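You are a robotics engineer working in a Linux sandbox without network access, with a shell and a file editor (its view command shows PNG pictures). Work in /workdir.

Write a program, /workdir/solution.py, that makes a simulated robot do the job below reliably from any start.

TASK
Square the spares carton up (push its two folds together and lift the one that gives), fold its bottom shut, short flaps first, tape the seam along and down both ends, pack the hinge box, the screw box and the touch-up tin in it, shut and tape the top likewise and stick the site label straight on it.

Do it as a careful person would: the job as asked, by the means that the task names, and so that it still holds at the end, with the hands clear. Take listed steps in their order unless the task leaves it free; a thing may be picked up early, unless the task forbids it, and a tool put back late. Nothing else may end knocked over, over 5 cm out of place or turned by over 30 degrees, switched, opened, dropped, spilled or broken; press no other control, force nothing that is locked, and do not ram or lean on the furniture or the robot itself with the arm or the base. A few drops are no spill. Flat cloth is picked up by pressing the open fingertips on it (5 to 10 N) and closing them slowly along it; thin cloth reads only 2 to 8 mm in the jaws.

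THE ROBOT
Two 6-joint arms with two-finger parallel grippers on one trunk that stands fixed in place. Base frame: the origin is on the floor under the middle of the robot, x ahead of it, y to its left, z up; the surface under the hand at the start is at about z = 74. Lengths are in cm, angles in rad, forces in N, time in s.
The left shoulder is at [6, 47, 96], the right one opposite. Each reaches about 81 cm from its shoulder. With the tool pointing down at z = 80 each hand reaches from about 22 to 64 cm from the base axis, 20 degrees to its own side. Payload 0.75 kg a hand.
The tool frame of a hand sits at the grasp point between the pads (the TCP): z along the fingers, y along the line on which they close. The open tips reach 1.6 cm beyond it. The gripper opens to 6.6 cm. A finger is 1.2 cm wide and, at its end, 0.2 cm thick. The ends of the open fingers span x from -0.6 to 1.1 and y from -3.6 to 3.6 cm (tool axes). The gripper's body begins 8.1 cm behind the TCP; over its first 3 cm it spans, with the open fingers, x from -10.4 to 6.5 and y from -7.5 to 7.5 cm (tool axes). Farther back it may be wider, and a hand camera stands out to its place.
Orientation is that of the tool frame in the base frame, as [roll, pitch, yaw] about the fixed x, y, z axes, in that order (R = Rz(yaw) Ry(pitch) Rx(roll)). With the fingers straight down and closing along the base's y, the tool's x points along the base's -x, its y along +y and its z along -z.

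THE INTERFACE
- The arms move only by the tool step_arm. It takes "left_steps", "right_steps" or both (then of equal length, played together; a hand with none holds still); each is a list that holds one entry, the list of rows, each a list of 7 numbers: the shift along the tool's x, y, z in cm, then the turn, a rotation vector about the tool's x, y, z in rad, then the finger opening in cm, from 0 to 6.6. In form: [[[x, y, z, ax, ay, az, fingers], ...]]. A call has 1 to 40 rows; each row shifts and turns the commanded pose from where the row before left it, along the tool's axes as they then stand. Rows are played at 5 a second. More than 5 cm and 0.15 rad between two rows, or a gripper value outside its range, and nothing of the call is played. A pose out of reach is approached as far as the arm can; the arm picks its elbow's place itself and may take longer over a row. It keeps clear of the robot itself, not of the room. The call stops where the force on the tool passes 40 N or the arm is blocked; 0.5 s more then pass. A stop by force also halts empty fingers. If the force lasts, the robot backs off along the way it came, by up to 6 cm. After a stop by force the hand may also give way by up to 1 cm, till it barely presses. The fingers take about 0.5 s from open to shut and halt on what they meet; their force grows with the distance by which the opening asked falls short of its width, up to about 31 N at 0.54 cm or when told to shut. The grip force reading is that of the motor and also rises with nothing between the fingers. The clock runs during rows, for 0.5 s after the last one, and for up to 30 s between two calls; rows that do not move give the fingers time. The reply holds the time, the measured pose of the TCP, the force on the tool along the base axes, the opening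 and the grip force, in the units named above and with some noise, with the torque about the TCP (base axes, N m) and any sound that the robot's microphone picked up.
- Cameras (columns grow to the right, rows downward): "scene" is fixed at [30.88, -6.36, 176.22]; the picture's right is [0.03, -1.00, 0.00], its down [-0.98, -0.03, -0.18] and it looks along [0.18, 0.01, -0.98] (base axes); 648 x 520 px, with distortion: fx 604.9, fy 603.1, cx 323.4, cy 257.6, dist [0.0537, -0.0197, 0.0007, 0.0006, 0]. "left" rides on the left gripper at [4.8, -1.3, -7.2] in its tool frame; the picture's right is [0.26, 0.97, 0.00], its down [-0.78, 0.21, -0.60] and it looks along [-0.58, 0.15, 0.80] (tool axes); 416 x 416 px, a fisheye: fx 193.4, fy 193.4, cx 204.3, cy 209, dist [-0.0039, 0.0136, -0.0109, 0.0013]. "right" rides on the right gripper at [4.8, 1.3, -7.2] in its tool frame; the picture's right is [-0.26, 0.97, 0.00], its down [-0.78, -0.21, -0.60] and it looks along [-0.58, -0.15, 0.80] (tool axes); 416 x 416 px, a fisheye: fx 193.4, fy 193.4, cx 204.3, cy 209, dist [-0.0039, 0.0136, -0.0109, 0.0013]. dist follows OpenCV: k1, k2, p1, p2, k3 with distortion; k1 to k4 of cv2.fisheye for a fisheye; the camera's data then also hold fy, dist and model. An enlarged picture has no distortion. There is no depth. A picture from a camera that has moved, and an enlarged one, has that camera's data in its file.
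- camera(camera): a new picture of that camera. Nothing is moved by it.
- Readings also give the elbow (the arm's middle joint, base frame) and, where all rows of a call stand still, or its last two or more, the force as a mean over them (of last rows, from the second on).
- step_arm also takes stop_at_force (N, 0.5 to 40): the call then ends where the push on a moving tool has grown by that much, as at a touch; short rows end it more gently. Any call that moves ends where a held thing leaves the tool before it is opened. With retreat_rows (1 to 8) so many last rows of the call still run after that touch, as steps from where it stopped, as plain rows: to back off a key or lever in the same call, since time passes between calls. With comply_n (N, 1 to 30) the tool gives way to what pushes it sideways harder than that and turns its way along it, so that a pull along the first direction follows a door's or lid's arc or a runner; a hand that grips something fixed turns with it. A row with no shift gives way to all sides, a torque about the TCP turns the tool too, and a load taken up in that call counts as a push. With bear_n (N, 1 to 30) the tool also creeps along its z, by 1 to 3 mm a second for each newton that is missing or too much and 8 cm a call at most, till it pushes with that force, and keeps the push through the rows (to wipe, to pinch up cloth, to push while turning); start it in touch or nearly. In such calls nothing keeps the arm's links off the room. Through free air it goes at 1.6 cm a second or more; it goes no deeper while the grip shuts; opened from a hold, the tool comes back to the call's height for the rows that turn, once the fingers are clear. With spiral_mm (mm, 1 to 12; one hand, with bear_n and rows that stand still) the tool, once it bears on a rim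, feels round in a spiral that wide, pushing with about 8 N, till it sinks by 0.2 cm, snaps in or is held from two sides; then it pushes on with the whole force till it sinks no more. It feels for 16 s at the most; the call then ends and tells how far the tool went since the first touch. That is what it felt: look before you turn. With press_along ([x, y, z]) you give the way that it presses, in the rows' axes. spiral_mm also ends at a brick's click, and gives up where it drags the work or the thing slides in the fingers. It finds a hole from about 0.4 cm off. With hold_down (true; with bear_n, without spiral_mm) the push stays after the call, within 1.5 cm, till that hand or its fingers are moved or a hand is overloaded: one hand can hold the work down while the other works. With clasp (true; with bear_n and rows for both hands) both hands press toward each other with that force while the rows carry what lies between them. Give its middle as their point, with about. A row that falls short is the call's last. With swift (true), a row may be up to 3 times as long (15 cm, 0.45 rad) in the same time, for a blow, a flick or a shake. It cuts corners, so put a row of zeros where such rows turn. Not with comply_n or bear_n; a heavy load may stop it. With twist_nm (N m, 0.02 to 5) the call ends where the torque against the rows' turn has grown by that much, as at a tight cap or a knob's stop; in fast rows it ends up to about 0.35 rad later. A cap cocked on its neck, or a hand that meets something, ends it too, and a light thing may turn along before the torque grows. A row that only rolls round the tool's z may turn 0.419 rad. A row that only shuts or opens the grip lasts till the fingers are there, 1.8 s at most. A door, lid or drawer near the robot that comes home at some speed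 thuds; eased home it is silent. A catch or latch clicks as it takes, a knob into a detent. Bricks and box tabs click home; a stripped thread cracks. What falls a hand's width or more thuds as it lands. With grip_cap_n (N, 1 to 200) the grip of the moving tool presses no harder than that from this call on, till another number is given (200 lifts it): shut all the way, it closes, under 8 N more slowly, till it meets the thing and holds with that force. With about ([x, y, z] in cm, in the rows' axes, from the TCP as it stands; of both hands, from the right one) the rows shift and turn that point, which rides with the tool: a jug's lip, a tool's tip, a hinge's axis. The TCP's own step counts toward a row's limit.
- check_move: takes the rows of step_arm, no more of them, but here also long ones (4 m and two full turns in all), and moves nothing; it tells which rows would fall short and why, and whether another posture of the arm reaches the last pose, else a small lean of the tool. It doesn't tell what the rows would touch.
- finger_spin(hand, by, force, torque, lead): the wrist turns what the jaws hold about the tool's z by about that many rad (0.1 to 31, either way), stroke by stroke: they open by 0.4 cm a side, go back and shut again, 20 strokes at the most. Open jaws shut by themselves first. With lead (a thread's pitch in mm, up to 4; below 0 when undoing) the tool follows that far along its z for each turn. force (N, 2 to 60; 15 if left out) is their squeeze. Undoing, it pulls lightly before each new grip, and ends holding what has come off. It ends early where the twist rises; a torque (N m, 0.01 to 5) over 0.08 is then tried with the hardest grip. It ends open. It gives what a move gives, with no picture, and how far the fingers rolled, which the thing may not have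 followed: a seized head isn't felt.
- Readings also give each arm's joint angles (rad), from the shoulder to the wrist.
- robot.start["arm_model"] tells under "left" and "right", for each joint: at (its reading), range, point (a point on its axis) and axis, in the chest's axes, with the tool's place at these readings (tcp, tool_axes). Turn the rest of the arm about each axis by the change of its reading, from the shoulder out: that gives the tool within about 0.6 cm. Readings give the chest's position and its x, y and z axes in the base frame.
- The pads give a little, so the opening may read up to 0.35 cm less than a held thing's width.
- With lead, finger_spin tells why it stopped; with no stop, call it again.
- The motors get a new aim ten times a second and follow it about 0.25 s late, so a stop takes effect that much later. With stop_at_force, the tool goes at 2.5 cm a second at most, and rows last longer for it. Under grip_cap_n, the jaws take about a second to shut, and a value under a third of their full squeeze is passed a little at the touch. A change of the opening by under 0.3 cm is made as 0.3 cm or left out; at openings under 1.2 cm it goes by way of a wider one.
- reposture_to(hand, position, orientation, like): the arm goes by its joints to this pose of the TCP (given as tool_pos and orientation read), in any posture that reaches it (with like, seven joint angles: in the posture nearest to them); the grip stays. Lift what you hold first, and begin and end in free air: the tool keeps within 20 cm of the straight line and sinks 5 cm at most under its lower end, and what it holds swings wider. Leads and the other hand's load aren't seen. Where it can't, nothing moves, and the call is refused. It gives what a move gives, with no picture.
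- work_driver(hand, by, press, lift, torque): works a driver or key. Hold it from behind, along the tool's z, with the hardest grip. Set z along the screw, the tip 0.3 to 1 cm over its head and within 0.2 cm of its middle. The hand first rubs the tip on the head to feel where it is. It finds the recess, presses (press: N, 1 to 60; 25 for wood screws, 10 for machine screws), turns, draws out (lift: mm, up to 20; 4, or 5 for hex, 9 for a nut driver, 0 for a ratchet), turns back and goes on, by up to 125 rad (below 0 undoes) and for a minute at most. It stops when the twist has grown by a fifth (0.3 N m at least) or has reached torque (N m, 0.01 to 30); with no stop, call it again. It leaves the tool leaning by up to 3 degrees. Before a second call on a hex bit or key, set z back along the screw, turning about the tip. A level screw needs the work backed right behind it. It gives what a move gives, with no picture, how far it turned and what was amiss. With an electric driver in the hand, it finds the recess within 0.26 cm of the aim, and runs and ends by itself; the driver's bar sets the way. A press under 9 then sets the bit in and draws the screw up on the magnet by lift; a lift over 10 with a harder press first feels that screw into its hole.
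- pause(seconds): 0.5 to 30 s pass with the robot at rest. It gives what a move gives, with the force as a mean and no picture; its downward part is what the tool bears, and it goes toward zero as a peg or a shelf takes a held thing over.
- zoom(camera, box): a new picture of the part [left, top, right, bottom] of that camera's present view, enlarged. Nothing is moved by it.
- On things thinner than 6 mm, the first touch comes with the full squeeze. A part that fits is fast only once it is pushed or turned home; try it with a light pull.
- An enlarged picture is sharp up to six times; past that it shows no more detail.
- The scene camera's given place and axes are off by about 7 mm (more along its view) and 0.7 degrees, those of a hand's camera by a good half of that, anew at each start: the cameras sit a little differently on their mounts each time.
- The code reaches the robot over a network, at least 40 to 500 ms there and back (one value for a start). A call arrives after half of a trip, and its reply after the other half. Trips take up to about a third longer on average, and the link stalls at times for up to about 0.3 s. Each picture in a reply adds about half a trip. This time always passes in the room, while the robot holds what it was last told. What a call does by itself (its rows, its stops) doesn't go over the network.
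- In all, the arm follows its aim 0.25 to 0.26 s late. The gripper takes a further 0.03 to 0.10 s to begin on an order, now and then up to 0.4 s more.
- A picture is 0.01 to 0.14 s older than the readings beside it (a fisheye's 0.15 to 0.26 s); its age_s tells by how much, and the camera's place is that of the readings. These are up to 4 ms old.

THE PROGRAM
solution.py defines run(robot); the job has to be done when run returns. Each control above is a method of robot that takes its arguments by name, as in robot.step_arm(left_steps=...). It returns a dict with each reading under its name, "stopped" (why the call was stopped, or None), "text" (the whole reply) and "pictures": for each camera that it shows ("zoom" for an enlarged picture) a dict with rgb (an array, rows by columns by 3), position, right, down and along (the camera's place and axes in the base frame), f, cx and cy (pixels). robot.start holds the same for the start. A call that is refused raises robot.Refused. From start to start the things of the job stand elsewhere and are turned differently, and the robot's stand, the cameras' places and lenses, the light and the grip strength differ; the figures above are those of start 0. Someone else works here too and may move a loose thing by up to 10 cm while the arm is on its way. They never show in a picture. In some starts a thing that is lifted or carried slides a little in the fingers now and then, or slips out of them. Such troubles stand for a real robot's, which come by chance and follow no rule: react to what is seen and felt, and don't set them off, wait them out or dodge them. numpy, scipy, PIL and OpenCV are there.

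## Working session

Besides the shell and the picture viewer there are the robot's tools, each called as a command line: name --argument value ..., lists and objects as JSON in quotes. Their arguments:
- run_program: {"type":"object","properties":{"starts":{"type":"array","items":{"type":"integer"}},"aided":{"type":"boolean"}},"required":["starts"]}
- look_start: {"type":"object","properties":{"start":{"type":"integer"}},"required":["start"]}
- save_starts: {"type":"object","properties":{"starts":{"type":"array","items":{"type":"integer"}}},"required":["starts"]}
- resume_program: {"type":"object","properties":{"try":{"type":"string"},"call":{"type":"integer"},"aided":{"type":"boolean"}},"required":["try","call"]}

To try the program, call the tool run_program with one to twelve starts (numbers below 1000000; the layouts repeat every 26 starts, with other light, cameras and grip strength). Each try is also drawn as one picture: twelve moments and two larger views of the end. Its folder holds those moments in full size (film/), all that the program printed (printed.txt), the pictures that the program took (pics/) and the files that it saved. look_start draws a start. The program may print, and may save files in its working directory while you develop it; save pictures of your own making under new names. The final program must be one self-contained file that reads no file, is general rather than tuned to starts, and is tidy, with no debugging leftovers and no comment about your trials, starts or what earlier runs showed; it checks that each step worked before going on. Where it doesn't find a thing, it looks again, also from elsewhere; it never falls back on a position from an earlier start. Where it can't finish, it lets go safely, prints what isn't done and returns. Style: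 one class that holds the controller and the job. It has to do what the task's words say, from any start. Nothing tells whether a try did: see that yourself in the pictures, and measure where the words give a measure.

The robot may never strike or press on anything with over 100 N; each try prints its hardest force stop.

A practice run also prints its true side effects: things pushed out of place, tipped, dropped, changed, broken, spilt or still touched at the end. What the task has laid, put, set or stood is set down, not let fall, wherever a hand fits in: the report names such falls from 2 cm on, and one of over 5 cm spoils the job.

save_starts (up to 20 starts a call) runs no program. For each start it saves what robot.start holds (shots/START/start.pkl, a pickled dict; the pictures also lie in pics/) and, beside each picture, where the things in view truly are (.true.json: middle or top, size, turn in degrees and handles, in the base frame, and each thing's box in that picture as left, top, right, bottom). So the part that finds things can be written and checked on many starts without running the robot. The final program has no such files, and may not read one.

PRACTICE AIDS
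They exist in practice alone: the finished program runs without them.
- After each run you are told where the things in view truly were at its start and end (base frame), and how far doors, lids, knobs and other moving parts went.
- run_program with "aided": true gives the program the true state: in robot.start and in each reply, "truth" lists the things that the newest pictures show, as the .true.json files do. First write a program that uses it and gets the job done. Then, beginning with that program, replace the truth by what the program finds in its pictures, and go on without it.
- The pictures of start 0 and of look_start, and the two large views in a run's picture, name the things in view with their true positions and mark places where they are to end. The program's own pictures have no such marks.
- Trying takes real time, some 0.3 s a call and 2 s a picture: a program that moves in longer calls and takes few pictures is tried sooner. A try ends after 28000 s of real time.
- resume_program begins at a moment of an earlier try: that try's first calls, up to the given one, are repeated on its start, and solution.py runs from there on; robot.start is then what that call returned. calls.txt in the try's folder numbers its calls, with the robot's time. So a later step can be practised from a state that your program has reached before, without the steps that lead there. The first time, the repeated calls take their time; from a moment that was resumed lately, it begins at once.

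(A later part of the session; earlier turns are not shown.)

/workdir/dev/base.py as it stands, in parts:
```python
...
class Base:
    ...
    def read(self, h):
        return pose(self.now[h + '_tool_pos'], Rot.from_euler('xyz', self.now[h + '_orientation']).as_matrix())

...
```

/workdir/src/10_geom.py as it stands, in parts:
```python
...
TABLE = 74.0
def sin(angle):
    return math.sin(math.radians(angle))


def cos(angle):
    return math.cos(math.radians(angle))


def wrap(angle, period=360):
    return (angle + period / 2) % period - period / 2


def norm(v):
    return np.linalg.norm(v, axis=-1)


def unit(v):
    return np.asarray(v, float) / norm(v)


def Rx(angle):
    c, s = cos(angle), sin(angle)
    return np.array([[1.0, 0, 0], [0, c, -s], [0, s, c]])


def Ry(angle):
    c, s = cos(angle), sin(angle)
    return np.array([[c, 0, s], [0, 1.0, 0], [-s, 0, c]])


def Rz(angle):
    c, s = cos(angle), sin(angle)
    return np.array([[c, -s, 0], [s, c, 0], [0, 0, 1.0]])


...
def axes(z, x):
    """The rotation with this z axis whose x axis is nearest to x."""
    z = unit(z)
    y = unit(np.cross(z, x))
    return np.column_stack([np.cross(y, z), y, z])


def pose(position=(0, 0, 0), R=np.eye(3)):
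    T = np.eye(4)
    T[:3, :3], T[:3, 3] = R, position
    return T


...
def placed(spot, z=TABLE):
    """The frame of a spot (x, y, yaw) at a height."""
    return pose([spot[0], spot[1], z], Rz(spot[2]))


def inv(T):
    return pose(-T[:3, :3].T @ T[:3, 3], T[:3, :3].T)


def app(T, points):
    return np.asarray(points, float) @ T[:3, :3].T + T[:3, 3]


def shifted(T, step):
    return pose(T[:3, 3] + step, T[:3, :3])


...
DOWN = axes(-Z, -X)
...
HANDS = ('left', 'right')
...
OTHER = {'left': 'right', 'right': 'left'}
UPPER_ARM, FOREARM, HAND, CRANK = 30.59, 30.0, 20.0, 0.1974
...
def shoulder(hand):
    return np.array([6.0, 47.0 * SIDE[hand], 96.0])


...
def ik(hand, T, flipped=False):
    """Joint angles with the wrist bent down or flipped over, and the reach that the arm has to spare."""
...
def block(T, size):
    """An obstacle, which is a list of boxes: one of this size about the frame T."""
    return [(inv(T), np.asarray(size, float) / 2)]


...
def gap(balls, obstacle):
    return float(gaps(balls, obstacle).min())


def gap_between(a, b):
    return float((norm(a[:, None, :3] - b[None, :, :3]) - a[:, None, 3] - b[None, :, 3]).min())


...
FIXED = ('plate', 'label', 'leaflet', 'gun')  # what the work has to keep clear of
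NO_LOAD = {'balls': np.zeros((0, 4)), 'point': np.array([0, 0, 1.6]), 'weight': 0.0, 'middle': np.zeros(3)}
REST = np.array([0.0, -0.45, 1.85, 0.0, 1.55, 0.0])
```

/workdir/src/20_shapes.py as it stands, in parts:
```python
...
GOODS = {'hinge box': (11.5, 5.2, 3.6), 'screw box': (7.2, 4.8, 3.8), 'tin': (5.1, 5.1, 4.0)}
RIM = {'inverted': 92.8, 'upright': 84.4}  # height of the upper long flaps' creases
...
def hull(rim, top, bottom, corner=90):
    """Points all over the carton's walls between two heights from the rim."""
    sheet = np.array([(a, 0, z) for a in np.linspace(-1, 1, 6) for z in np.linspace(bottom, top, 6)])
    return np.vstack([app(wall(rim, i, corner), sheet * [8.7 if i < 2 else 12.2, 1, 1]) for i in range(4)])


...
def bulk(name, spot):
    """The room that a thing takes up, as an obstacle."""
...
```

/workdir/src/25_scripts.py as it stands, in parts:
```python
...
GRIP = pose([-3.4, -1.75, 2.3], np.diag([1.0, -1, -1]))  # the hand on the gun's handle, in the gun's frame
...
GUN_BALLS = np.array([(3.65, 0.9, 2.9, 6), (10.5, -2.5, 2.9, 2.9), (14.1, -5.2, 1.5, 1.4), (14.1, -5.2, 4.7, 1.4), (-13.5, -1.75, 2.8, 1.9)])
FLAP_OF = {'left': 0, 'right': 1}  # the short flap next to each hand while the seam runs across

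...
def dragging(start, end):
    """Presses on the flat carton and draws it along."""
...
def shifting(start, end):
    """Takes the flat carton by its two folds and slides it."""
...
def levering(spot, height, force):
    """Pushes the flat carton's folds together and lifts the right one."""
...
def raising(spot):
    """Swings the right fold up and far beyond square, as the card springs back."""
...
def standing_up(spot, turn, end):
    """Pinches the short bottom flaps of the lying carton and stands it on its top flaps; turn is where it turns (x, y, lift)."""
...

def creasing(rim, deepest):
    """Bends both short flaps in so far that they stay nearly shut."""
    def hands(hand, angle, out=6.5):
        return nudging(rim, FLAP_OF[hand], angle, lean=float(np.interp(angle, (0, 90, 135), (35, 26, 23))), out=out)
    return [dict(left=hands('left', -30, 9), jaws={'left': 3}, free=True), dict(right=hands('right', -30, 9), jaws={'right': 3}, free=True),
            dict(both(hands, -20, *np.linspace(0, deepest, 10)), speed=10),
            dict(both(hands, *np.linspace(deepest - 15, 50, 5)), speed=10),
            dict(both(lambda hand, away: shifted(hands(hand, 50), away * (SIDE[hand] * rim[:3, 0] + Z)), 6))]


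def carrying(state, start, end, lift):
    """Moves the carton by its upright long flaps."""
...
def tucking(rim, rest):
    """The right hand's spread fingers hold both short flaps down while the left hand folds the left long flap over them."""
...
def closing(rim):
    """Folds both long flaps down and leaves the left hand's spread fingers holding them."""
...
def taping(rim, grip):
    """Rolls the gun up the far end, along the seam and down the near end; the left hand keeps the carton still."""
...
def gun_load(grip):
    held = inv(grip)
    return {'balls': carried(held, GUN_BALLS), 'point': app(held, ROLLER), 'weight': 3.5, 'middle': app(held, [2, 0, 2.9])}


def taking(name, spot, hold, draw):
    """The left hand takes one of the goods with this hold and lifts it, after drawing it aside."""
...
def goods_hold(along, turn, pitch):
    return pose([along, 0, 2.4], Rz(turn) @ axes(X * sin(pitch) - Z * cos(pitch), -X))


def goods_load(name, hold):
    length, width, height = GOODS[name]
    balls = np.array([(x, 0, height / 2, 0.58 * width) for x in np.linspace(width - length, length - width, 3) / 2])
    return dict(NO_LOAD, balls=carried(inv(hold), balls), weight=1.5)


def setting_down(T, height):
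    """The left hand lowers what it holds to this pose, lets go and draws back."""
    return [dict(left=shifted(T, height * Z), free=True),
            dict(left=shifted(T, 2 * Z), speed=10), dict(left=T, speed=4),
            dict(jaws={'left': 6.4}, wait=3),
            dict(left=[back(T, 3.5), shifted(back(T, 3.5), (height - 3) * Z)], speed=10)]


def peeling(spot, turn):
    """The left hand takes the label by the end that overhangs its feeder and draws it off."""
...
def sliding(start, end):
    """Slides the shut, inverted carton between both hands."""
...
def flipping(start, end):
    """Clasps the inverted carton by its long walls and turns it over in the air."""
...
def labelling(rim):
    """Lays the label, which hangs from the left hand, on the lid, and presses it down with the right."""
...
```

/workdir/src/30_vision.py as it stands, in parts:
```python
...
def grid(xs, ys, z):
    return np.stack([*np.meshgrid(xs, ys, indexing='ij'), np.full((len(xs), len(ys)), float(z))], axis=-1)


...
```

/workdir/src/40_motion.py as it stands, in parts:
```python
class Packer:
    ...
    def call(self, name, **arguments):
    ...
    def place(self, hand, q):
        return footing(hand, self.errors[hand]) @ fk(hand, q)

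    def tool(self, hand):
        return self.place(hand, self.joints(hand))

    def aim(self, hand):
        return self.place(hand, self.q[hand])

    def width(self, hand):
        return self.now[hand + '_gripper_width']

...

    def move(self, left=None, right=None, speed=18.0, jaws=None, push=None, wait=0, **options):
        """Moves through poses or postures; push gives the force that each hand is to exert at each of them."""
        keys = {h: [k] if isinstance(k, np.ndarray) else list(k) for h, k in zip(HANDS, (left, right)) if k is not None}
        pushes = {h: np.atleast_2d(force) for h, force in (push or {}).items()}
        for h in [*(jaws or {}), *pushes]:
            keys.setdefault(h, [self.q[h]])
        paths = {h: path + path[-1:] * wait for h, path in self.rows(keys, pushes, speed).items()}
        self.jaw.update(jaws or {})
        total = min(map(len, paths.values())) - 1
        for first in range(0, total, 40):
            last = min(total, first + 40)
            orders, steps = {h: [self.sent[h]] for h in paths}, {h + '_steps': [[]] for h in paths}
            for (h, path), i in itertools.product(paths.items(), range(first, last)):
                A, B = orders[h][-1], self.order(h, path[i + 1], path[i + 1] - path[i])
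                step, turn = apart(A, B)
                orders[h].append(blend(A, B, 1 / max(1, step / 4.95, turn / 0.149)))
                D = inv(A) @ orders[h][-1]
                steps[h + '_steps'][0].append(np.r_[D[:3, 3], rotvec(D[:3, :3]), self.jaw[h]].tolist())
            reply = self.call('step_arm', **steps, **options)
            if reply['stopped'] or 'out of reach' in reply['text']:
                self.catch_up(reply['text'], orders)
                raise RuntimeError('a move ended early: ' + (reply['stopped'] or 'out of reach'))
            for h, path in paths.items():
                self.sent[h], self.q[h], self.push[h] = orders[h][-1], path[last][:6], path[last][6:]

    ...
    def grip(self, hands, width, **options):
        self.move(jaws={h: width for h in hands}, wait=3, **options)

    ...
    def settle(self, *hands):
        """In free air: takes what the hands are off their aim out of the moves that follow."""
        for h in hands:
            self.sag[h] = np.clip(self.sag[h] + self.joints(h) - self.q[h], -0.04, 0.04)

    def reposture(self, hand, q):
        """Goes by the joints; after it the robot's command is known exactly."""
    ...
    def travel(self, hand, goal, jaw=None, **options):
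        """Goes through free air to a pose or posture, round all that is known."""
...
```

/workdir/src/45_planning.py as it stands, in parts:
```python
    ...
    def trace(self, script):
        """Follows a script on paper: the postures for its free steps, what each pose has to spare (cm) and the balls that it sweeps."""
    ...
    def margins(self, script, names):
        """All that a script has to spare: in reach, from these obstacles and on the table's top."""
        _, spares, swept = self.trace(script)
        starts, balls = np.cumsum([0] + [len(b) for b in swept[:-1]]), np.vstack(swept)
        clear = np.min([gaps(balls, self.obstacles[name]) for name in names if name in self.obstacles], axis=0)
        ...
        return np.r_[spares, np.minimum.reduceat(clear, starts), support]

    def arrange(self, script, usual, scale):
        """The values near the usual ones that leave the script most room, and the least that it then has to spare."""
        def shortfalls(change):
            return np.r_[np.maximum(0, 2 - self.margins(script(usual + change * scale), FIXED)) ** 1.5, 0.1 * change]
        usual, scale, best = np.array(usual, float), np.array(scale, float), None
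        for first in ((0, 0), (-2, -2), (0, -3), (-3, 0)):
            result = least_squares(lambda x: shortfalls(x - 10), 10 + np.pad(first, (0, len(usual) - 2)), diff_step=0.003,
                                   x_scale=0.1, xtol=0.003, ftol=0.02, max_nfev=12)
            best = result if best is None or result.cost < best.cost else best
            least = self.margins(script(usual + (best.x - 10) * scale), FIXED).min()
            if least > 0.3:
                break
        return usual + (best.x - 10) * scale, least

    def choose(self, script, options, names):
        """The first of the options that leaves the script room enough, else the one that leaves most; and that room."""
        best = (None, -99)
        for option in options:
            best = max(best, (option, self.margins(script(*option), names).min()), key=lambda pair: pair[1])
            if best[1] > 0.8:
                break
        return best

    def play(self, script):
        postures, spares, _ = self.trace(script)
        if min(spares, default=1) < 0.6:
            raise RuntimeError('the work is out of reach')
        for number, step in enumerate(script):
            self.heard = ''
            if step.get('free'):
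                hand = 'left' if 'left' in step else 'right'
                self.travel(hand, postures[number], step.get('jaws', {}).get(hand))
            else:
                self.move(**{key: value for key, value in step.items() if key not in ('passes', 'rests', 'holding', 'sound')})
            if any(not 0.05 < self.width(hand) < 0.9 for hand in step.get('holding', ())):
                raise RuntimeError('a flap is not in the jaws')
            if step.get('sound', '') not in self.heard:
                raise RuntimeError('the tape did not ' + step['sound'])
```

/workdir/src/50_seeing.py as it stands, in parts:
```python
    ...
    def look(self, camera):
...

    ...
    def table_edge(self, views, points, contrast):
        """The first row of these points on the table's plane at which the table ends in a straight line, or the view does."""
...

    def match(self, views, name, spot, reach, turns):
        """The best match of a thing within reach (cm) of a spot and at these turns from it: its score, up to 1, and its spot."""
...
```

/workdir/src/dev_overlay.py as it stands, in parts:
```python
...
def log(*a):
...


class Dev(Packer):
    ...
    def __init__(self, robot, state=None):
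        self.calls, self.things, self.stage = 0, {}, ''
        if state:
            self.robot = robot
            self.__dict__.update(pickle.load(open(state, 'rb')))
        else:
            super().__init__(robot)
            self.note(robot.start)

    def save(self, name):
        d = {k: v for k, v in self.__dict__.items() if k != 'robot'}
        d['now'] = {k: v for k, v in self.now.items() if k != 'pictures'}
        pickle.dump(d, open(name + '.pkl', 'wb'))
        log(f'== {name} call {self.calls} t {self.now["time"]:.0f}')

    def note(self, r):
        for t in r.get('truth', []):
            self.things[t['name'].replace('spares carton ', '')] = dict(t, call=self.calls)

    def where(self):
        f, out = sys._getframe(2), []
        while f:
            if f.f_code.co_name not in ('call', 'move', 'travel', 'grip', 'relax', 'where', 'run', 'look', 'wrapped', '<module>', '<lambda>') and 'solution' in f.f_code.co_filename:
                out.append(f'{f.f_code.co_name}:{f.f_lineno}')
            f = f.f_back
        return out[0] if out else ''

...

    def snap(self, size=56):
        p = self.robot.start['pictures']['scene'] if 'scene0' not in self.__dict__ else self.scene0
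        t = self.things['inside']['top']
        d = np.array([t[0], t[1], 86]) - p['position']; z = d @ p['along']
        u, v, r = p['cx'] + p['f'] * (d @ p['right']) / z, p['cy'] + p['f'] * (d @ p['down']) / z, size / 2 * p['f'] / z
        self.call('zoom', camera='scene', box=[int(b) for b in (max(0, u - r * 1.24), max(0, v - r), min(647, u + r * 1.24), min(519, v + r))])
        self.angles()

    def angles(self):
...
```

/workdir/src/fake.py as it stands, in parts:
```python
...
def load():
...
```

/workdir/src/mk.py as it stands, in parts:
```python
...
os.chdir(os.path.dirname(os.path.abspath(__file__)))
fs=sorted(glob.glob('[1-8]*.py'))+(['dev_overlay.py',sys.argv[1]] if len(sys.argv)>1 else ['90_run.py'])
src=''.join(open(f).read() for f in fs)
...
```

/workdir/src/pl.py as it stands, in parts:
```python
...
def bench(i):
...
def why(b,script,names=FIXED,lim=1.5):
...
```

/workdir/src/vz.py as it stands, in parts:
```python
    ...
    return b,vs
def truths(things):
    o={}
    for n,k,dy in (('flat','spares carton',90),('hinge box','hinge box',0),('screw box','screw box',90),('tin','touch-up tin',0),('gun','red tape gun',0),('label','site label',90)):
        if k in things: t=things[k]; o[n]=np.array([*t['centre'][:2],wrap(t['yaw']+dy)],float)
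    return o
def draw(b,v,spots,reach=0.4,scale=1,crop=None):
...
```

```bash
cd /workdir/src && cat > 55_finding.py <<'E'

    # ------------------------------------------------------------ finding the things

    def note(self, name, spot):
        self.spots[name] = np.array(spot, float)
        self.obstacles['carton' if name in CARTON else name] = bulk(name, spot)

    def find(self, name, views, reach=12, search=False):
        """Looks for a thing where it was last seen, then within reach (cm) of there; tells whether it was found."""
        spot = self.spots[name]
        for wide in (search, True)[search:]:
            if wide:
                spot = self.match(views, name, self.spots[name], reach, TURNS.get(name, range(-24, 25, 6)))[1]
            spots, shares = self.fit(views, {name: spot}, (2, 1.2, 0.7, 0.4, 0.3))
            if shares[name] > 0.3:
                self.note(name, spots[name])
                return True
        return False

    def withdraw(self, *hands):
        for hand in hands or HANDS:
            self.travel(hand, REST, speed=25)

    def view_from_above(self, hand, place):
        """A picture of a place on the table, by a hand's camera."""
        way = np.r_[place[:2], 104] - shoulder(hand)
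        heading, distance = math.degrees(math.atan2(way[1], way[0])), np.clip(norm(way), 25, 46)
        R = Rz(heading) @ DOWN @ Ry(10 - min(norm(way) - distance, 30))
        self.travel(hand, pose(shoulder(hand) + distance * unit(way) + 8 * Z * ('carton' in self.obstacles), R), wait=2)
        return self.look(hand)

    def locate(self, name, guess=None, reach=12):
        """Finds a thing with the scene camera or, failing that, with a hand's camera as well."""
        if guess is not None:
            self.note(name, guess)
        views = [self.look('scene')]
        if not self.find(name, views, reach):
            hand = 'left' if self.spots[name][1] > -20 else 'right'
            self.withdraw(hand)
            if not self.find(name, [self.look('scene'), self.view_from_above(hand, self.spots[name])], 2 * reach):
                raise RuntimeError(f'the {name} {"carton " * (name in CARTON)}is not to be seen')
        return self.spots[name]

    def sights(self, hand, target):
        """Postures, as unlike as can be, from which a hand's camera sees the target."""
        found, random = [], np.random.default_rng(0)
        heading, other = math.degrees(math.atan2(*(target - shoulder(hand))[1::-1])), self.balls(OTHER[hand], self.q[OTHER[hand]])
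        for _ in range(600):
            wrist = shoulder(hand) + Rz(heading + random.uniform(-35, 35)) @ [random.uniform(28, 56), 0, random.uniform(4, 30)]
            R = axes(target - wrist, -Rz(heading)[:, 0]) @ Rz(random.uniform(-100, 100)) @ Ry(random.uniform(-5, 30)) @ Rx(random.uniform(-25, 25))
            q, spare = ik(hand, pose(wrist + HAND * R[:, 2], R))
            if spare > 2 and self.room(hand, q) > 0.3 and q[4] > 0.4:
                balls = self.balls(hand, q)
                if min(gap(balls, obstacle) for obstacle in self.obstacles.values()) > 3 and gap_between(balls, other) > 5:
                    found.append(q)
        chosen = [self.q[hand]]
        for _ in range(9):
            chosen.append(max(found, key=lambda q: norm((q - np.array(chosen)) * [2, 2, 2, 1, 1.5, 0.7]).min()))
        for i in range(1, 9):
            chosen[i:] = sorted(chosen[i:], key=lambda q: np.abs(q - chosen[i - 1]).max())
        return chosen[1:]

    def survey(self):
        """Looks at the bench from many sides, to find all things and how far the joints and cameras are off."""
        self.obstacles['unknown'] = block(pose([60, 0, 78]), [200, 200, 12]) + block(pose([80, -15, 90]), [40, 80, 26])
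        self.spots = {name: np.array(middle, float) for name, (middle, _) in SEARCH.items()}
        for hand in HANDS:
            self.travel(hand, REST)
            self.reposture(hand, REST)
        views = [self.look('scene')]
        if not self.find('flat', views, SEARCH['flat'][1], True):
            self.locate('flat')
        first = self.spots['flat']
        for hand in HANDS:
            for q in self.sights(hand, app(placed(first), [0, -8.5, 1])):
                self.travel(hand, q, wait=2, speed=25)
                views.append(self.look(hand))
            for x, y in ((42, 22), (50, 32)) if hand == 'left' else ((48, -52),):
                self.travel(hand, pose([x, y, 100], DOWN @ Ry(10)), wait=2, speed=25)
                views.append(self.look(hand))
            self.withdraw(hand)
        if norm((self.locate('flat') - first) * [1, 1, 0.3]) > 0.5:
            raise RuntimeError('the carton was moved during the survey')
        spots, shares = self.fit(views, {'flat': first}, (5, 4, 3, 2, 1.2, 0.7, 0.4), calibrate=True)
        if shares['flat'] < 0.3:
            raise RuntimeError('the views do not agree')
        self.note('flat', spots['flat'])
        for name, (_, reach) in SEARCH.items():
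            if name != 'flat' and not self.find(name, views, reach, True):
                self.locate(name, reach=reach)
        for name, spot in self.fit(views, self.spots, (0.7, 0.4, 0.3), calibrate=True)[0].items():
            self.note(name, spot)
        front = self.table_edge(views, grid(np.arange(39, 19, -0.25), np.arange(-60, 30, 0.5), TABLE), 0.07)[0]
        left = self.table_edge(views, grid(np.arange(front + 2, 72, 0.5), np.arange(24, 50, 0.25), TABLE).swapaxes(0, 1), 0.2)[1]
        self.edges = (front, left)
        del self.obstacles['unknown']
E
cat >> 20_shapes.py <<'E'

CARTON = ('flat', 'lying', 'inverted', 'upright')
SEARCH = {'flat': ((44, -13, 0), 22), 'label': ((57, 14, 0), 22), 'leaflet': ((68, -20, 0), 18), 'gun': ((49, -55, 0), 20),
          **dict.fromkeys(GOODS, ((44, 18, 0), 30))}  # the part of the bench in which each thing is first looked for
TURNS = {'flat': range(-48, 49, 4), 'label': range(-60, 61, 6), 'leaflet': range(-20, 21, 2), 'gun': range(-54, 61, 6),
         'hinge box': range(0, 360, 10), 'screw box': range(0, 360, 12), 'tin': [0]}

E
cat > 60_job.py <<'E'

    # ------------------------------------------------------------ making room

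    def plan(self):
        """Chooses where on this bench each part of the work is done."""
        def shutting(state, spot):
            rim = placed(spot, RIM[state])
            standing = dict(rests=hull(placed(spot), 0, 0), passes=hull(placed(spot), 18, 0))
            return tucking(rim, 68) + closing(rim) + taping(rim, GRIP) + [standing] + (labelling(rim) if state == 'upright' else [])

        def starting(state, spot):
            return creasing(placed(spot, RIM[state]), DEEPEST[state]) + carrying(state, spot, at['shut', state], 1.2)
        at = self.stations
        for name, script, usual in (
                (('shut', 'inverted'), lambda spot: shutting('inverted', spot), (42, -11, 160)),
                (('shut', 'upright'), lambda spot: shutting('upright', spot), (44, -10, 158)),
                ('square', squaring, (44.5, np.clip(self.spots['flat'][1], -14, -6), 0)),
                (('crease', 'inverted'), lambda v: standing_up(np.r_[at['square'], 76], v[3:], v[:3])[4:] + starting('inverted', v), (39, -2, 90, 38, -2, 1)),
                ('flip', lambda spot: sliding(at['shut', 'inverted'], spot)[3:] + flipping(spot, spot), (40, -10, 180)),
                (('crease', 'upright'), lambda spot: carrying('upright', at['flip'], spot, 1.2) + starting('upright', spot), (40, -2, 90))):
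            at[name] = self.arrange(script, usual)
            self.reserve(script(at[name]))

    def reserve(self, script):
        """Adds what a script sweeps near the table to the zone that is kept free of the goods."""
        balls = np.vstack([self.zone, *self.trace(script)[2]])
        self.zone = balls[balls[:, 2] - balls[:, 3] < TABLE + 7]

    def make_room(self):
        """Sets aside the goods that lie in the way of the work."""
        def crowding():
            return [name for name in GOODS if name in self.obstacles and gap(self.zone, self.obstacles[name]) < 1.5]
        for _ in range(6):
            if not crowding():
                return
            name = max(crowding(), key=lambda name: min(1, self.best_hold(name, (0, 18))[1]))
            hold = self.pick(name, (0, 18))
            spot = self.parking(name, hold)
            self.put(name, placed(spot, TABLE + 0.15) @ hold, 8)
            self.note(name, spot)
            self.find(name, [self.look('left')], 5)
        raise RuntimeError('the goods are still in the way')

    def parking(self, name, hold):
        """A free spot, not far off, for the thing in the left hand."""
        def worth(spot):
            outline = app(placed(spot), ring)
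            balls = np.column_stack([outline, np.zeros(len(outline))])
            room = min(outline[:, 0].min() - self.edges[0], self.edges[1] - outline[:, 1].max(), gap(self.zone, bulk(name, spot)) - 1.5,
                       *(gap(balls, self.obstacles[other]) - 2 for other in ('label', 'carton', *GOODS) if other in self.obstacles))
            return min(room, 2.5) - 0.02 * norm((spot - self.spots[name])[:2])
        ring = np.array(list(itertools.product((-0.5, 0, 0.5), (-0.5, 0.5), [0.5]))) * GOODS[name]
        spots = [np.array(spot) for spot in itertools.product(np.arange(self.edges[0] + 4, 62, 2), np.arange(self.edges[1] - 4.5, 12, -2), (0, 90))]
        options = [(spot + [0, 0, turn],) for spot in sorted(spots, key=worth, reverse=True)[:15] for turn in (0, 180)]
        return self.choose(lambda spot: setting_down(placed(spot) @ hold, 8), options, self.obstacles.keys() - {'table'})[0][0]

    def best_hold(self, name, pitches):
        """The hold on one of the goods and the way to lift it that keep clear of all else, and the room that they leave."""
        spot, length = self.spots[name], GOODS[name][0]
        away = -2.5 * Rz(self.spots['label'][2])[:, 0]
        turns = range(0, 360, 30) if name == 'tin' else (0, 180)
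        turns = sorted(turns, key=lambda turn: abs(wrap(spot[2] + turn + 20)))
        alongs = [0] + [0.28 * (length - 3) * sign for sign in (1, -1) if name != 'tin']
        options = [(goods_hold(along, turn, pitch), draw) for draw in (0 * away, away) for along in alongs for pitch in pitches for turn in turns]
        return self.choose(lambda hold, draw: taking(name, spot, hold, draw), options, self.obstacles.keys() - {'table', name})

    def hover(self, hand, name, script):
        """Brings a hand over a thing, following it if it has been moved, and gives the rest of the script for taking it."""
        for _ in range(4):
            before = self.spots[name]
            self.play(script()[:1])
            self.settle(hand)
            if not self.find(name, [self.look(hand)]):
                self.withdraw(hand)
                self.locate(name)
            elif norm((self.spots[name] - before) * [1, 1, 0.1]) < 1.5:
                return script()[1:]
        raise RuntimeError(f'the {name} does not lie still')

    def pick(self, name, pitches):
        """Takes one of the goods with the left hand; gives the hand's pose in the thing's frame."""
        def script():
            chosen[:] = self.best_hold(name, pitches)[0]
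            return taking(name, self.spots[name], *chosen)
        chosen = []
        *grasp, lift = self.hover('left', name, script)
        self.play(grasp)
        if abs(self.width('left') - GOODS[name][1] + 0.1) > 0.45:
            raise RuntimeError(f'the {name} is not in the jaws')
        hold = inv(placed(self.spots[name])) @ self.tool('left')
        del self.obstacles[name]
        self.load['left'] = goods_load(name, hold)
        self.play([lift])
        return hold

    def put(self, name, T, height):
        script = setting_down(T, height)
        self.play(script[:1])
        self.settle('left')
        self.play(script[1:3])
        self.load['left'] = NO_LOAD
        self.play(script[3:])

    # ------------------------------------------------------------ the job

    def bring_flat(self):
        """Brings the flat carton to where both hands can square it."""
        station = self.stations['square']
        enough = min(1, self.margins(squaring(station), FIXED).min() - 0.7)
        for _ in range(6):
            spot = self.locate('flat')
            if self.margins(squaring(spot), FIXED).min() > enough or norm((spot - station) * [1, 1, 0.3]) < 1.2:
                return
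            script = shifting(spot, station)
            if self.margins(script, FIXED).min() < min(0.5, enough):
                goal = self.arrange(lambda place: shifting(np.r_[place, spot[2]], station), station[:2])
                script = dragging(spot, np.r_[goal, spot[2]])
            self.reserve(script)
            self.make_room()
            self.play(script)
            self.note('flat', goal_of(script, station, spot))
            self.withdraw()
        raise RuntimeError('the flat carton does not follow the hands')

    def square_up(self):
        self.bring_flat()
        self.make_room()
        spot = self.locate('flat')
        self.play(levering(spot, 0.3, 20) + raising(spot))
        self.note('lying', np.r_[spot, 76])
        self.withdraw()
        if self.locate('lying')[3] < 55:
            raise RuntimeError('the carton did not stay open')

    def stand_up(self):
        station, spot = self.stations['crease', 'inverted'], self.spots['lying']
        turn = self.arrange(lambda turn: standing_up(spot, turn, station)[4:], station[3:], (2, 2, 2))
        self.play(standing_up(spot, turn, station))
        self.note('inverted', np.r_[station[:3], 90, 0, 0, 0, 0])
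        self.withdraw()
        self.locate('inverted')

    def carry(self, state, station):
        spot = self.spots[state]
        self.play(carrying(state, spot, station, 1.2))
        self.note(state, np.r_[station[:3], spot[3:]])
        self.withdraw()
        self.locate(state)

    def fold_shorts(self, state):
        spot, rest = self.spots[state], 0.56 * (DEEPEST[state] - 9.5)
        self.play(creasing(placed(spot, RIM[state]), DEEPEST[state]))
        self.withdraw()
        self.locate(state, np.r_[spot[:4], rest, rest, spot[6:]])

    def fold_longs(self, state):
        spot = self.spots[state]
        self.play(tucking(placed(spot, RIM[state]), 0.56 * (DEEPEST[state] - 9.5)))
        spot = self.locate(state, np.r_[spot[:4], 82, 82, 0, 35])
        self.play(closing(placed(spot, RIM[state])))
        self.locate(state, np.r_[spot[:3], [90] * 5])

    def take_gun(self):
        def script():
            T = placed(self.spots['gun']) @ GRIP
            return [dict(right=shifted(T, 10 * Z), jaws={'right': 5.5}, free=True), dict(right=[shifted(T, 5 * Z), T], speed=8),
                    dict(jaws={'right': 0}, wait=3, grip_cap_n=200)]
        self.play(self.hover('right', 'gun', script))
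        if not 1.6 < self.width('right') < 2.6:
            raise RuntimeError('the gun is not in the jaws')
        self.grip_on_gun = inv(placed(self.spots['gun'])) @ self.tool('right')
        del self.obstacles['gun']
        self.load['right'] = gun_load(self.grip_on_gun)
        self.move(right=shifted(self.aim('right'), 14 * Z), speed=8)

    def lay_gun_down(self):
        T = placed(self.spots['gun']) @ self.grip_on_gun
        self.travel('right', shifted(T, 10 * Z))
        self.settle('right')
        self.move(right=shifted(T, 0.3 * Z), speed=6)
        self.load['right'] = NO_LOAD
        self.move(right=T)
        self.grip(['right'], 5.5)
        self.move(right=shifted(T, 10 * Z))
        self.note('gun', self.spots['gun'])

    def tape(self, state):
        self.take_gun()
        self.play(taping(placed(self.spots[state], RIM[state]), self.grip_on_gun))
        self.lay_gun_down()
        self.withdraw()
        self.locate(state)

    def turn_over(self):
        station = self.stations['flip']
        self.play(sliding(self.spots['inverted'], station))
        self.note('inverted', np.r_[station, [90] * 5])
        self.withdraw()
        self.play(flipping(self.locate('inverted'), station))
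        self.note('upright', np.r_[station, 90, 0, 0, 0, 0])
        self.withdraw()
        self.locate('upright')

    def pack(self, name):
        hold = self.pick(name, (19,))
        along, roll = PLACES[name]
        floor = placed(self.spots['upright'], TABLE + 0.9)
        R = Ry(-roll) @ Rz(-90) @ axes(X * sin(19) - Z * cos(19), -X)
        T = floor @ pose([along, -1.4, hold[2, 3] * cos(roll) + GOODS[name][1] / 2 * abs(sin(roll))], R)
        self.put(name, T, 22)

    def stick_label(self):
        def script():
            turn = self.choose(lambda turn: peeling(self.spots['label'], turn), [(t,) for t in (0, -15, 15, -30, 30, -45)], ('plate', 'carton'))[0][0]
            return peeling(self.spots['label'], turn)
        self.locate('label')
        self.play(script())
        self.play(labelling(placed(self.spots['upright'], RIM['upright'])))
        self.withdraw()
E
python3 - <<'E'
s=open('60_job.py').read()
s=s.replace("""            script = shifting(spot, station)
            if self.margins(script, FIXED).min() < min(0.5, enough):
                goal = self.arrange(lambda place: shifting(np.r_[place, spot[2]], station), station[:2])
                script = dragging(spot, np.r_[goal, spot[2]])
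""","""            goal, script = station, shifting(spot, station)
            if self.margins(script, FIXED).min() < min(0.5, enough):
                goal = np.r_[self.arrange(lambda place: shifting(np.r_[place, spot[2]], station), station[:2]), spot[2]]
                script = dragging(spot, goal)
""").replace("goal_of(script, station, spot)","goal")
s=s.replace("self.arrange(lambda turn: standing_up(spot, turn, station)[4:], station[3:], (2, 2, 2))","self.arrange(lambda turn: standing_up(spot, turn, station)[4:], station[3:])")
open('60_job.py','w').write(s)
s=open('45_planning.py').read()
a=s.index("    def arrange("); b=s.index("    def choose(")
s=s[:a]+'''    def arrange(self, script, usual):
        """The values (x, y, yaw, ...) near the usual ones that leave the script most room."""
        def values(x):
            return np.array(usual) + (x - 10) * np.array([2, 2, 4, 2, 2, 2])[:len(x)]

        def shortfalls(x):
            return np.r_[np.maximum(0, 2 - self.margins(script(values(x)), FIXED)) ** 1.5, 0.1 * (x - 10)]
        results = []
        for first in ((0, 0), (-2, -2), (0, -3), (-1, 2)):
            results.append(least_squares(shortfalls, 10 + np.pad(first, (0, len(usual) - 2)), diff_step=0.003, x_scale=0.1,
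                                         xtol=0.003, ftol=0.02, max_nfev=12))
            if results[-1].fun.max() < 2.5:
                break
        return values(min(results, key=lambda result: result.cost).x)

'''+s[b:]
open('45_planning.py','w').write(s)
s=open('25_scripts.py').read()
s=s.replace('''def creasing(''','''def squaring(spot):
    """All that is done to the carton where it lies."""
    return levering(spot, 0.3, 20) + raising(spot) + standing_up(np.r_[spot, 76], (38, -2, 0), (40, -2, 90))[:3]


def creasing(''')
s=s.replace("""FLAP_OF =""","""DEEPEST = {'inverted': 135, 'upright': 127}  # how far the short flaps can be bent in
PLACES = {'hinge box': (-6.4, -16), 'screw box': (6.4, 16), 'tin': (0, 0)}  # where along the seam each is packed, and the hand's roll there
FLAP_OF =""")
open('25_scripts.py','w').write(s)
s=open('40_motion.py').read()
s=s.replace("""        self.heard = ''

""","""        self.edges, self.zone, self.grip_on_gun = None, np.zeros((0, 4)), GRIP
        self.heard = ''

""",1)
open('40_motion.py','w').write(s)
s=open('10_geom.py').read()
s=s.replace("REST = np.array([0.0,","REST = np.array([0.2,")
open('10_geom.py','w').write(s)
s=open('dev_overlay.py').read()
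s=s.replace("self.note(","self.truths(").replace("def note(","def truths(")
s=s.replace("""    def snap(""","""    def true_spot(self, name):
        T = self.things
        if name in RIM and 'inside' in T:
            t = T['inside']; f = 'bottom' if name == 'inverted' else 'top'
            return np.array([*t['top'][:2], self.spots[name][2] + wrap(t['yaw'] - self.spots[name][2], 180), T['left wall']['now']]
                            + [T.get(f'{w} {f} flap', {}).get('now', np.nan) for w in ('left', 'right', 'front', 'back')])
        k, dy = {'flat': ('spares carton', 90), 'lying': ('spares carton', 90), 'hinge box': ('hinge box', 0), 'screw box': ('screw box', 90), 'tin': ('touch-up tin', 0),
                 'gun': ('red tape gun', 0), 'label': ('site label', 90)}.get(name, (None, 0))
        if k in T:
            return np.array([*T[k]['centre'][:2], wrap(T[k]['yaw'] + dy)] + ([T['left wall']['now']] if name == 'lying' else []), float)

    def fit(self, views, spots, reaches, calibrate=False):
        r = super().fit(views, spots, reaches, calibrate)
        self.share = r[1]
        return r

    def find(self, name, views, *a, **k):
        before = self.spots[name]
        ok = super().find(name, views, *a, **k); t = self.true_spot(name)
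        log(f'  find {name} {"" if ok else "FAILED"} share {self.share[name]:.2f} {self.spots[name].round(1)} true {None if t is None else t.round(1)}')
        return ok

    def stage_(self, name, *a):
        log(f'#### {name} {a} t={self.now["time"]:.0f} cpu={time.process_time():.0f}')
        getattr(self, name)(*a)
        self.angles(); self.save('_'.join([name, *[x.split()[0] for x in a if isinstance(x, str)]]))

    def snap(""").replace("'wrapped',","'wrapped', 'play', 'withdraw',")
s=s.replace("""    def move(self, left=None""","""    def play(self, script):
        self.script = script
        super().play(script)

    def move(self, left=None""").replace("if k != 'robot'}","if k not in ('robot', 'script')}")
open('dev_overlay.py','w').write(s)
E
cat > x_job.py <<'E'

STAGES = [('survey',), ('plan',), ('make_room',), ('square_up',), ('stand_up',), ('fold_shorts', 'inverted'), ('carry', 'inverted', 'shut'), ('fold_longs', 'inverted'),
          ('tape', 'inverted'), ('turn_over',), ('carry', 'upright', 'crease'), ('pack', 'hinge box'), ('pack', 'screw box'), ('pack', 'tin'),
          ('fold_shorts', 'upright'), ('carry', 'upright', 'shut'), ('fold_longs', 'upright'), ('tape', 'upright'), ('stick_label',)]


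def run(robot):
    import traceback
    b = Dev(robot, STATE)
    try:
        for name, *a in STAGES[FIRST:LAST]:
            if name == 'carry':
                log('#### carry', a); b.carry(a[0], b.stations[a[1], a[0]]); b.angles(); b.save('carry_' + '_'.join(a))
            else:
                b.stage_(name, *a)
            if name == 'plan': log(b.edges, b.stations)
    except Exception as e:
        log('FAILED', repr(e), [(t.name, t.lineno) for t in traceback.extract_tb(e.__traceback__)][1:])
        b.call('camera', camera='scene'); b.angles()


STATE, FIRST, LAST = None, 0, 5
E
cat > /tmp/p4.py <<'E'
exec(open('/workdir/src/pl.py').read())
for i in map(int,sys.argv[1:]):
    b=bench(i); b.obstacles['carton']=b.obstacles.pop('flat'); t=time.time(); b.plan(); o=f'{i} '+' '.join(str(v.round(0).astype(int)) for v in b.stations.values())
    S=b.stations['square']; spot=b.spots['flat']
    o+=f' sq {b.margins(squaring(S),FIXED).min():.1f} here {b.margins(squaring(spot),FIXED).min():.1f} shift {b.margins(shifting(spot,S),FIXED).min():.1f} |'
    b.reserve(shifting(spot,S))
    for _ in range(4):
        cr=[n for n in GOODS if gap(b.zone,b.obstacles[n])<1.5]
        if not cr: break
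        n=max(cr,key=lambda n:min(1,b.best_hold(n,(0,18))[1])); (hold,draw),m=b.best_hold(n,(0,18)); del b.obstacles[n]
        sp=b.parking(n,hold); b.note(n,sp); o+=f' {n[:3]} {m:.1f}{"d" if draw.any() else ""} {sp.round(0).astype(int)} {gap(b.zone,b.obstacles[n]):.1f}'
    del b.obstacles['carton']
    o+=' | pack '
    for n in GOODS: o+=f' {b.best_hold(n,(19,))[1]:.1f}'; del b.obstacles[n]
    print(o.replace('  ',' '),round(time.time()-t),flush=True)
E
(python3 /tmp/p4.py 0 1 2 3 4 5 6 7 8 9 10 11 12 > /tmp/o1 2>&1 &  python3 /tmp/p4.py 13 14 15 16 17 18 19 20 21 22 23 24 25 > /tmp/o2 2>&1; wait; cat /tmp/o1 /tmp/o2 | sed 's/\[[^]]*\] \[[^]]*\] \(\[[^]]*\]\) \[[^]]*\] \[[^]]*\] \[[^]]*\]/\1/')
```

```text
0 [ 45 -12 -7] sq 0.6 here -2.9 shift -1.9 | hin 3.2 [46 27 0] 4.1 scr 2.9 [60 27 0] 9.7 tin 5.0 [36 37 0] 12.1 | pack 4.7 0.8 3.6 4
1 [43 1 -2] sq -0.0 here -2.0 shift -1.2 | hin 1.1 [42 40 0] 4.9 | pack 1.2 1.7 1.9 4
2 [43 -4 -4] sq -0.2 here -4.3 shift -1.9 | tin -0.5 [57 36 0] 11.3 | pack 1.6 4.3 1.6 5
3 [45 -9 -7] sq 0.8 here -1.9 shift 1.0 | hin 4.1 [42 29 0] 4.4 | pack 2.7 10.9 1.7 3
4 [ 44 -10 -5] sq 0.5 here -2.9 shift -1.9 | hin 1.3 [46 29 0] 4.6 scr 1.9 [32 33 0] 8.9 | pack 4.6 1.2 4.0 3
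5 [ 43 -15 -2] sq 0.3 here -4.3 shift 1.2 | scr 2.8 [41 30 0] 6.5 hin 1.1d [55 28 0] 10.7 tin 2.0 [31 24 0] 3.7 | pack 2.0 2.9 2.5 6
6 [ 45 -15 -8] sq 0.9 here -7.9 shift -10.3 | hin 0.8 [51 24 0] 4.9 scr 5.7 [37 28 0] 4.8 | pack 4.6 3.0 2.6 3
7 [43 -9 -2] sq -0.0 here -3.9 shift -1.9 | scr 4.1 [40 31 90] 5.2 hin 0.9 [50 31 90] 5.2 | pack 2.0 3.9 2.2 4
8 [ 41 -11 -8] sq -1.9 here -2.9 shift -1.9 | | pack 3.9 5.1 1.9 8
9 [ 43 -20  3] sq -1.2 here -4.7 shift -3.9 | hin 1.0 [42 43 0] 13.8 | pack 1.1 1.1 2.9 9
10 [43 -9 -4] sq -0.5 here -2.9 shift -1.9 | scr 5.4 [36 28 0] 4.0 hin -0.3 [54 28 0] 5.1 | pack 2.1 3.0 0.9 4
11 [ 44 -15  4] sq 0.5 here -0.5 shift 0.4 | hin 3.2 [52 20 0] 4.2 scr 3.4 [32 28 90] 5.7 tin 2.6 [42 30 0] 5.9 | pack 5.3 2.0 1.5 4
12 [ 44 -19  3] sq 1.1 here -6.0 shift -5.8 | hin 3.2 [45 28 0] 4.3 scr 4.4 [59 30 0] 9.7 | pack 4.7 2.7 1.6 11
13 [ 46 -13 -11] sq 1.5 here -0.7 shift -1.2 | scr 2.8 [43 41 0] 15.9 | pack 2.5 1.1 2.9 10
14 [43 -9 -2] sq -0.0 here -2.5 shift 1.0 | hin 3.5 [44 30 0] 5.0 scr 0.8 [58 28 0] 10.4 | pack 4.0 1.3 1.4 5
15 [ 46 -6 -14] sq 0.6 here -3.0 shift -2.3 | hin 2.9 [32 28 90] 4.7 scr 4.6 [46 32 0] 4.5 tin 3.2 [58 32 0] 5.8 | pack 4.5 4.1 3.3 3
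16 [ 43 -12 -8] sq -0.7 here -9.2 shift -11.2 | scr 1.5 [ 27 22 180] 7.8 tin 5.5 [29 32 0] 11.0 | pack 4.9 2.0 0.8 8
17 [ 45 -13 -9] sq 1.1 here 0.0 shift 1.8 | hin 2.8 [30 22 90] 4.4 scr 3.4 [32 36 0] 11.8 | pack 3.7 3.3 3.6 3
18 [45 -7 -7] sq 1.6 here -6.3 shift -12.0 | hin 1.9 [45 32 0] 5.5 scr 2.3 [31 34 90] 10.1 | pack 3.4 3.9 1.5 3
19 [ 41 -19 -7] sq -1.9 here -4.4 shift -3.4 | hin 1.5 [47 24 0] 4.7 scr 3.0 [29 24 90] 4.0 tin 1.3 [37 34 0] 9.1 | pack 3.1 2.0 1.2 11
20 [ 45 -10 -1] sq 0.7 here -2.3 shift -1.4 | scr 3.3 [38 28 90] 4.6 hin -0.2 [58 34 90] 12.1 | pack 2.7 1.4 3.8 5
21 [ 43 -18 -8] sq -0.8 here -2.5 shift -1.5 | hin 1.2 [51 23 0] 4.7 scr 2.1 [33 27 0] 4.8 | pack 2.4 2.9 1.1 8
22 [43 2 -2] sq -0.0 here -2.9 shift -2.3 | hin 1.7d [50 41 0] 5.2 scr 4.9 [30 27 90] 4.2 | pack 1.6 2.7 3.7 5
23 [ 42 -19  6] sq -1.5 here -20.7 shift -19.9 | hin 1.7 [53 19 0] 4.5 tin 4.9 [33 23 0] 3.9 scr -3.6 [41 21 0] 2.2 | pack 2.6 2.0 4.2 11
24 [44 -8 0] sq 1.3 here -2.4 shift -1.6 | scr 5.4 [42 38 0] 12.0 | pack 2.1 1.1 1.1 11
25 [ 45 -13  0] sq 1.8 here -4.6 shift -4.4 | hin 1.4 [48 28 0] 5.1 tin 2.0 [62 30 0] 17.2 scr 3.9 [36 26 90] 3.6 | pack 3.5 6.7 2.5 3
```

```bash
cd /workdir/src
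cat > /tmp/p5.py <<'E'
exec(open('/workdir/src/pl.py').read())
for i in map(int,sys.argv[1:]):
    b=bench(i); b.obstacles['carton']=b.obstacles.pop('flat'); spot=b.spots['flat']
    S=b.arrange(squaring,(44.5,np.clip(spot[1],-14,-6),0))
    print(i,spot.round(0),S.round(0),'SQ',why(b,squaring(S),lim=.3),'SHIFT',why(b,shifting(spot,S),lim=.5))
E
python3 /tmp/p5.py 0 1 2 6 7 8 9 12 13 16 18 19 21 23 25
```

```text
0 [ 50. -12.   0.] [ 45. -12.  -7.] SQ  SHIFT r2gun#4=-1.9 r4gun#4=-1.4
1 [45. -2.  0.] [43.  1. -2.] SQ l9label#10=0.3 r17plate#18=0.2 c12label=-0.0 SHIFT r2gun#4=-1.2 r4gun#4=0.2
2 [ 36. -10.   8.] [43. -4. -4.] SQ l9label#10=0.2 r17plate#18=-0.2 SHIFT r2gun#4=-1.9 r4gun#4=-1.7
6 [ 39. -19.  27.] [ 45. -15.  -8.] SQ  SHIFT l0j4=-1.8 l2j4=-1.8 l4j4=-10.0 l6j4=-10.3 r2gun#9=-1.0 r4gun#9=0.3
7 [ 48. -14.  -9.] [43. -9. -2.] SQ r17plate#18=0.2 c12label=-0.0 SHIFT l2label#15=0.0 l2j2=-0.9 l4j2=-0.9 l4label#15=0.0 r2gun#4=-1.9 r4gun#4=-1.0
8 [45. -9. 19.] [ 41. -11.  -8.] SQ r17plate#18=-1.9 SHIFT r2gun#9=-1.9 r4gun#9=-1.9 r4gun#4=-1.9 c4leaflet=-0.4 c4gun=0.4
9 [ 43.  -4. -16.] [ 43. -20.   3.] SQ c5gun=-1.2 SHIFT l2label#15=0.0 l4label#15=0.0 r2gun#4=-0.7 r4gun#4=-0.1 r4gun#3=-3.4 r4gun#2=-3.9 c4gun=-1.2
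12 [ 55. -20.  -1.] [ 44. -19.   3.] SQ  SHIFT l0reach=-4.9 l0j2=-2.1 l2reach=-5.8 l2j2=-4.3 l4reach=-5.8 l4j2=-4.4
13 [ 46. -10.  14.] [ 46. -13. -11.] SQ  SHIFT r2gun#4=-1.2 r4gun#4=-1.2 c4gun=-1.2
16 [ 33. -15.  37.] [ 43. -12.  -8.] SQ l9label#10=-0.0 r3gun#15=0.2 r17plate#18=-0.7 c12label=-0.0 SHIFT l0plate#3=-1.7 l2plate#4=-3.8 l4plate#4=-2.9 l4j4=-10.9 l6j4=-11.2 r4gun#9=0.2 c4plate=-4.8
18 [ 41. -12.  36.] [45. -7. -7.] SQ  SHIFT l0j4=0.1 l2j4=0.3 l4j4=-11.7 l6j4=-12.0
19 [ 37. -19. -16.] [ 41. -19.  -7.] SQ l9label#15=0.2 l11label#15=-0.4 l17plate#18=-0.3 r3gun#4=0.3 r5gun#4=0.1 r17plate#17=-1.9 SHIFT r2plate#10=-0.3 r4plate#10=0.1 r4gun#4=-0.4 r6gun#4=-0.1 c4plate=-3.4 c4gun=0.1
21 [ 45. -16.   0.] [ 43. -18.  -8.] SQ r17plate#18=-0.8 SHIFT r2gun#4=-1.5 r4gun#4=-0.6 r6gun#4=0.4
23 [ 52. -27. -36.] [ 42. -19.   6.] SQ l17plate#18=-1.3 c12label=-1.5 SHIFT l0reach=-19.7 l0j2=-2.4 l0label#8=0.1 l2reach=-19.9 l2j2=-4.2 l2label#9=-2.8 l4reach=-19.9 l4j2=-4.3 l4label#9=-2.0
25 [ 52. -18.   6.] [ 45. -13.   0.] SQ  SHIFT l0reach=-0.0 l0j2=-1.9 l2reach=-1.1 l2j2=-4.4 l4reach=-1.1 l4j2=-4.4 r2gun#9=-1.0 r4gun#9=0.4
```

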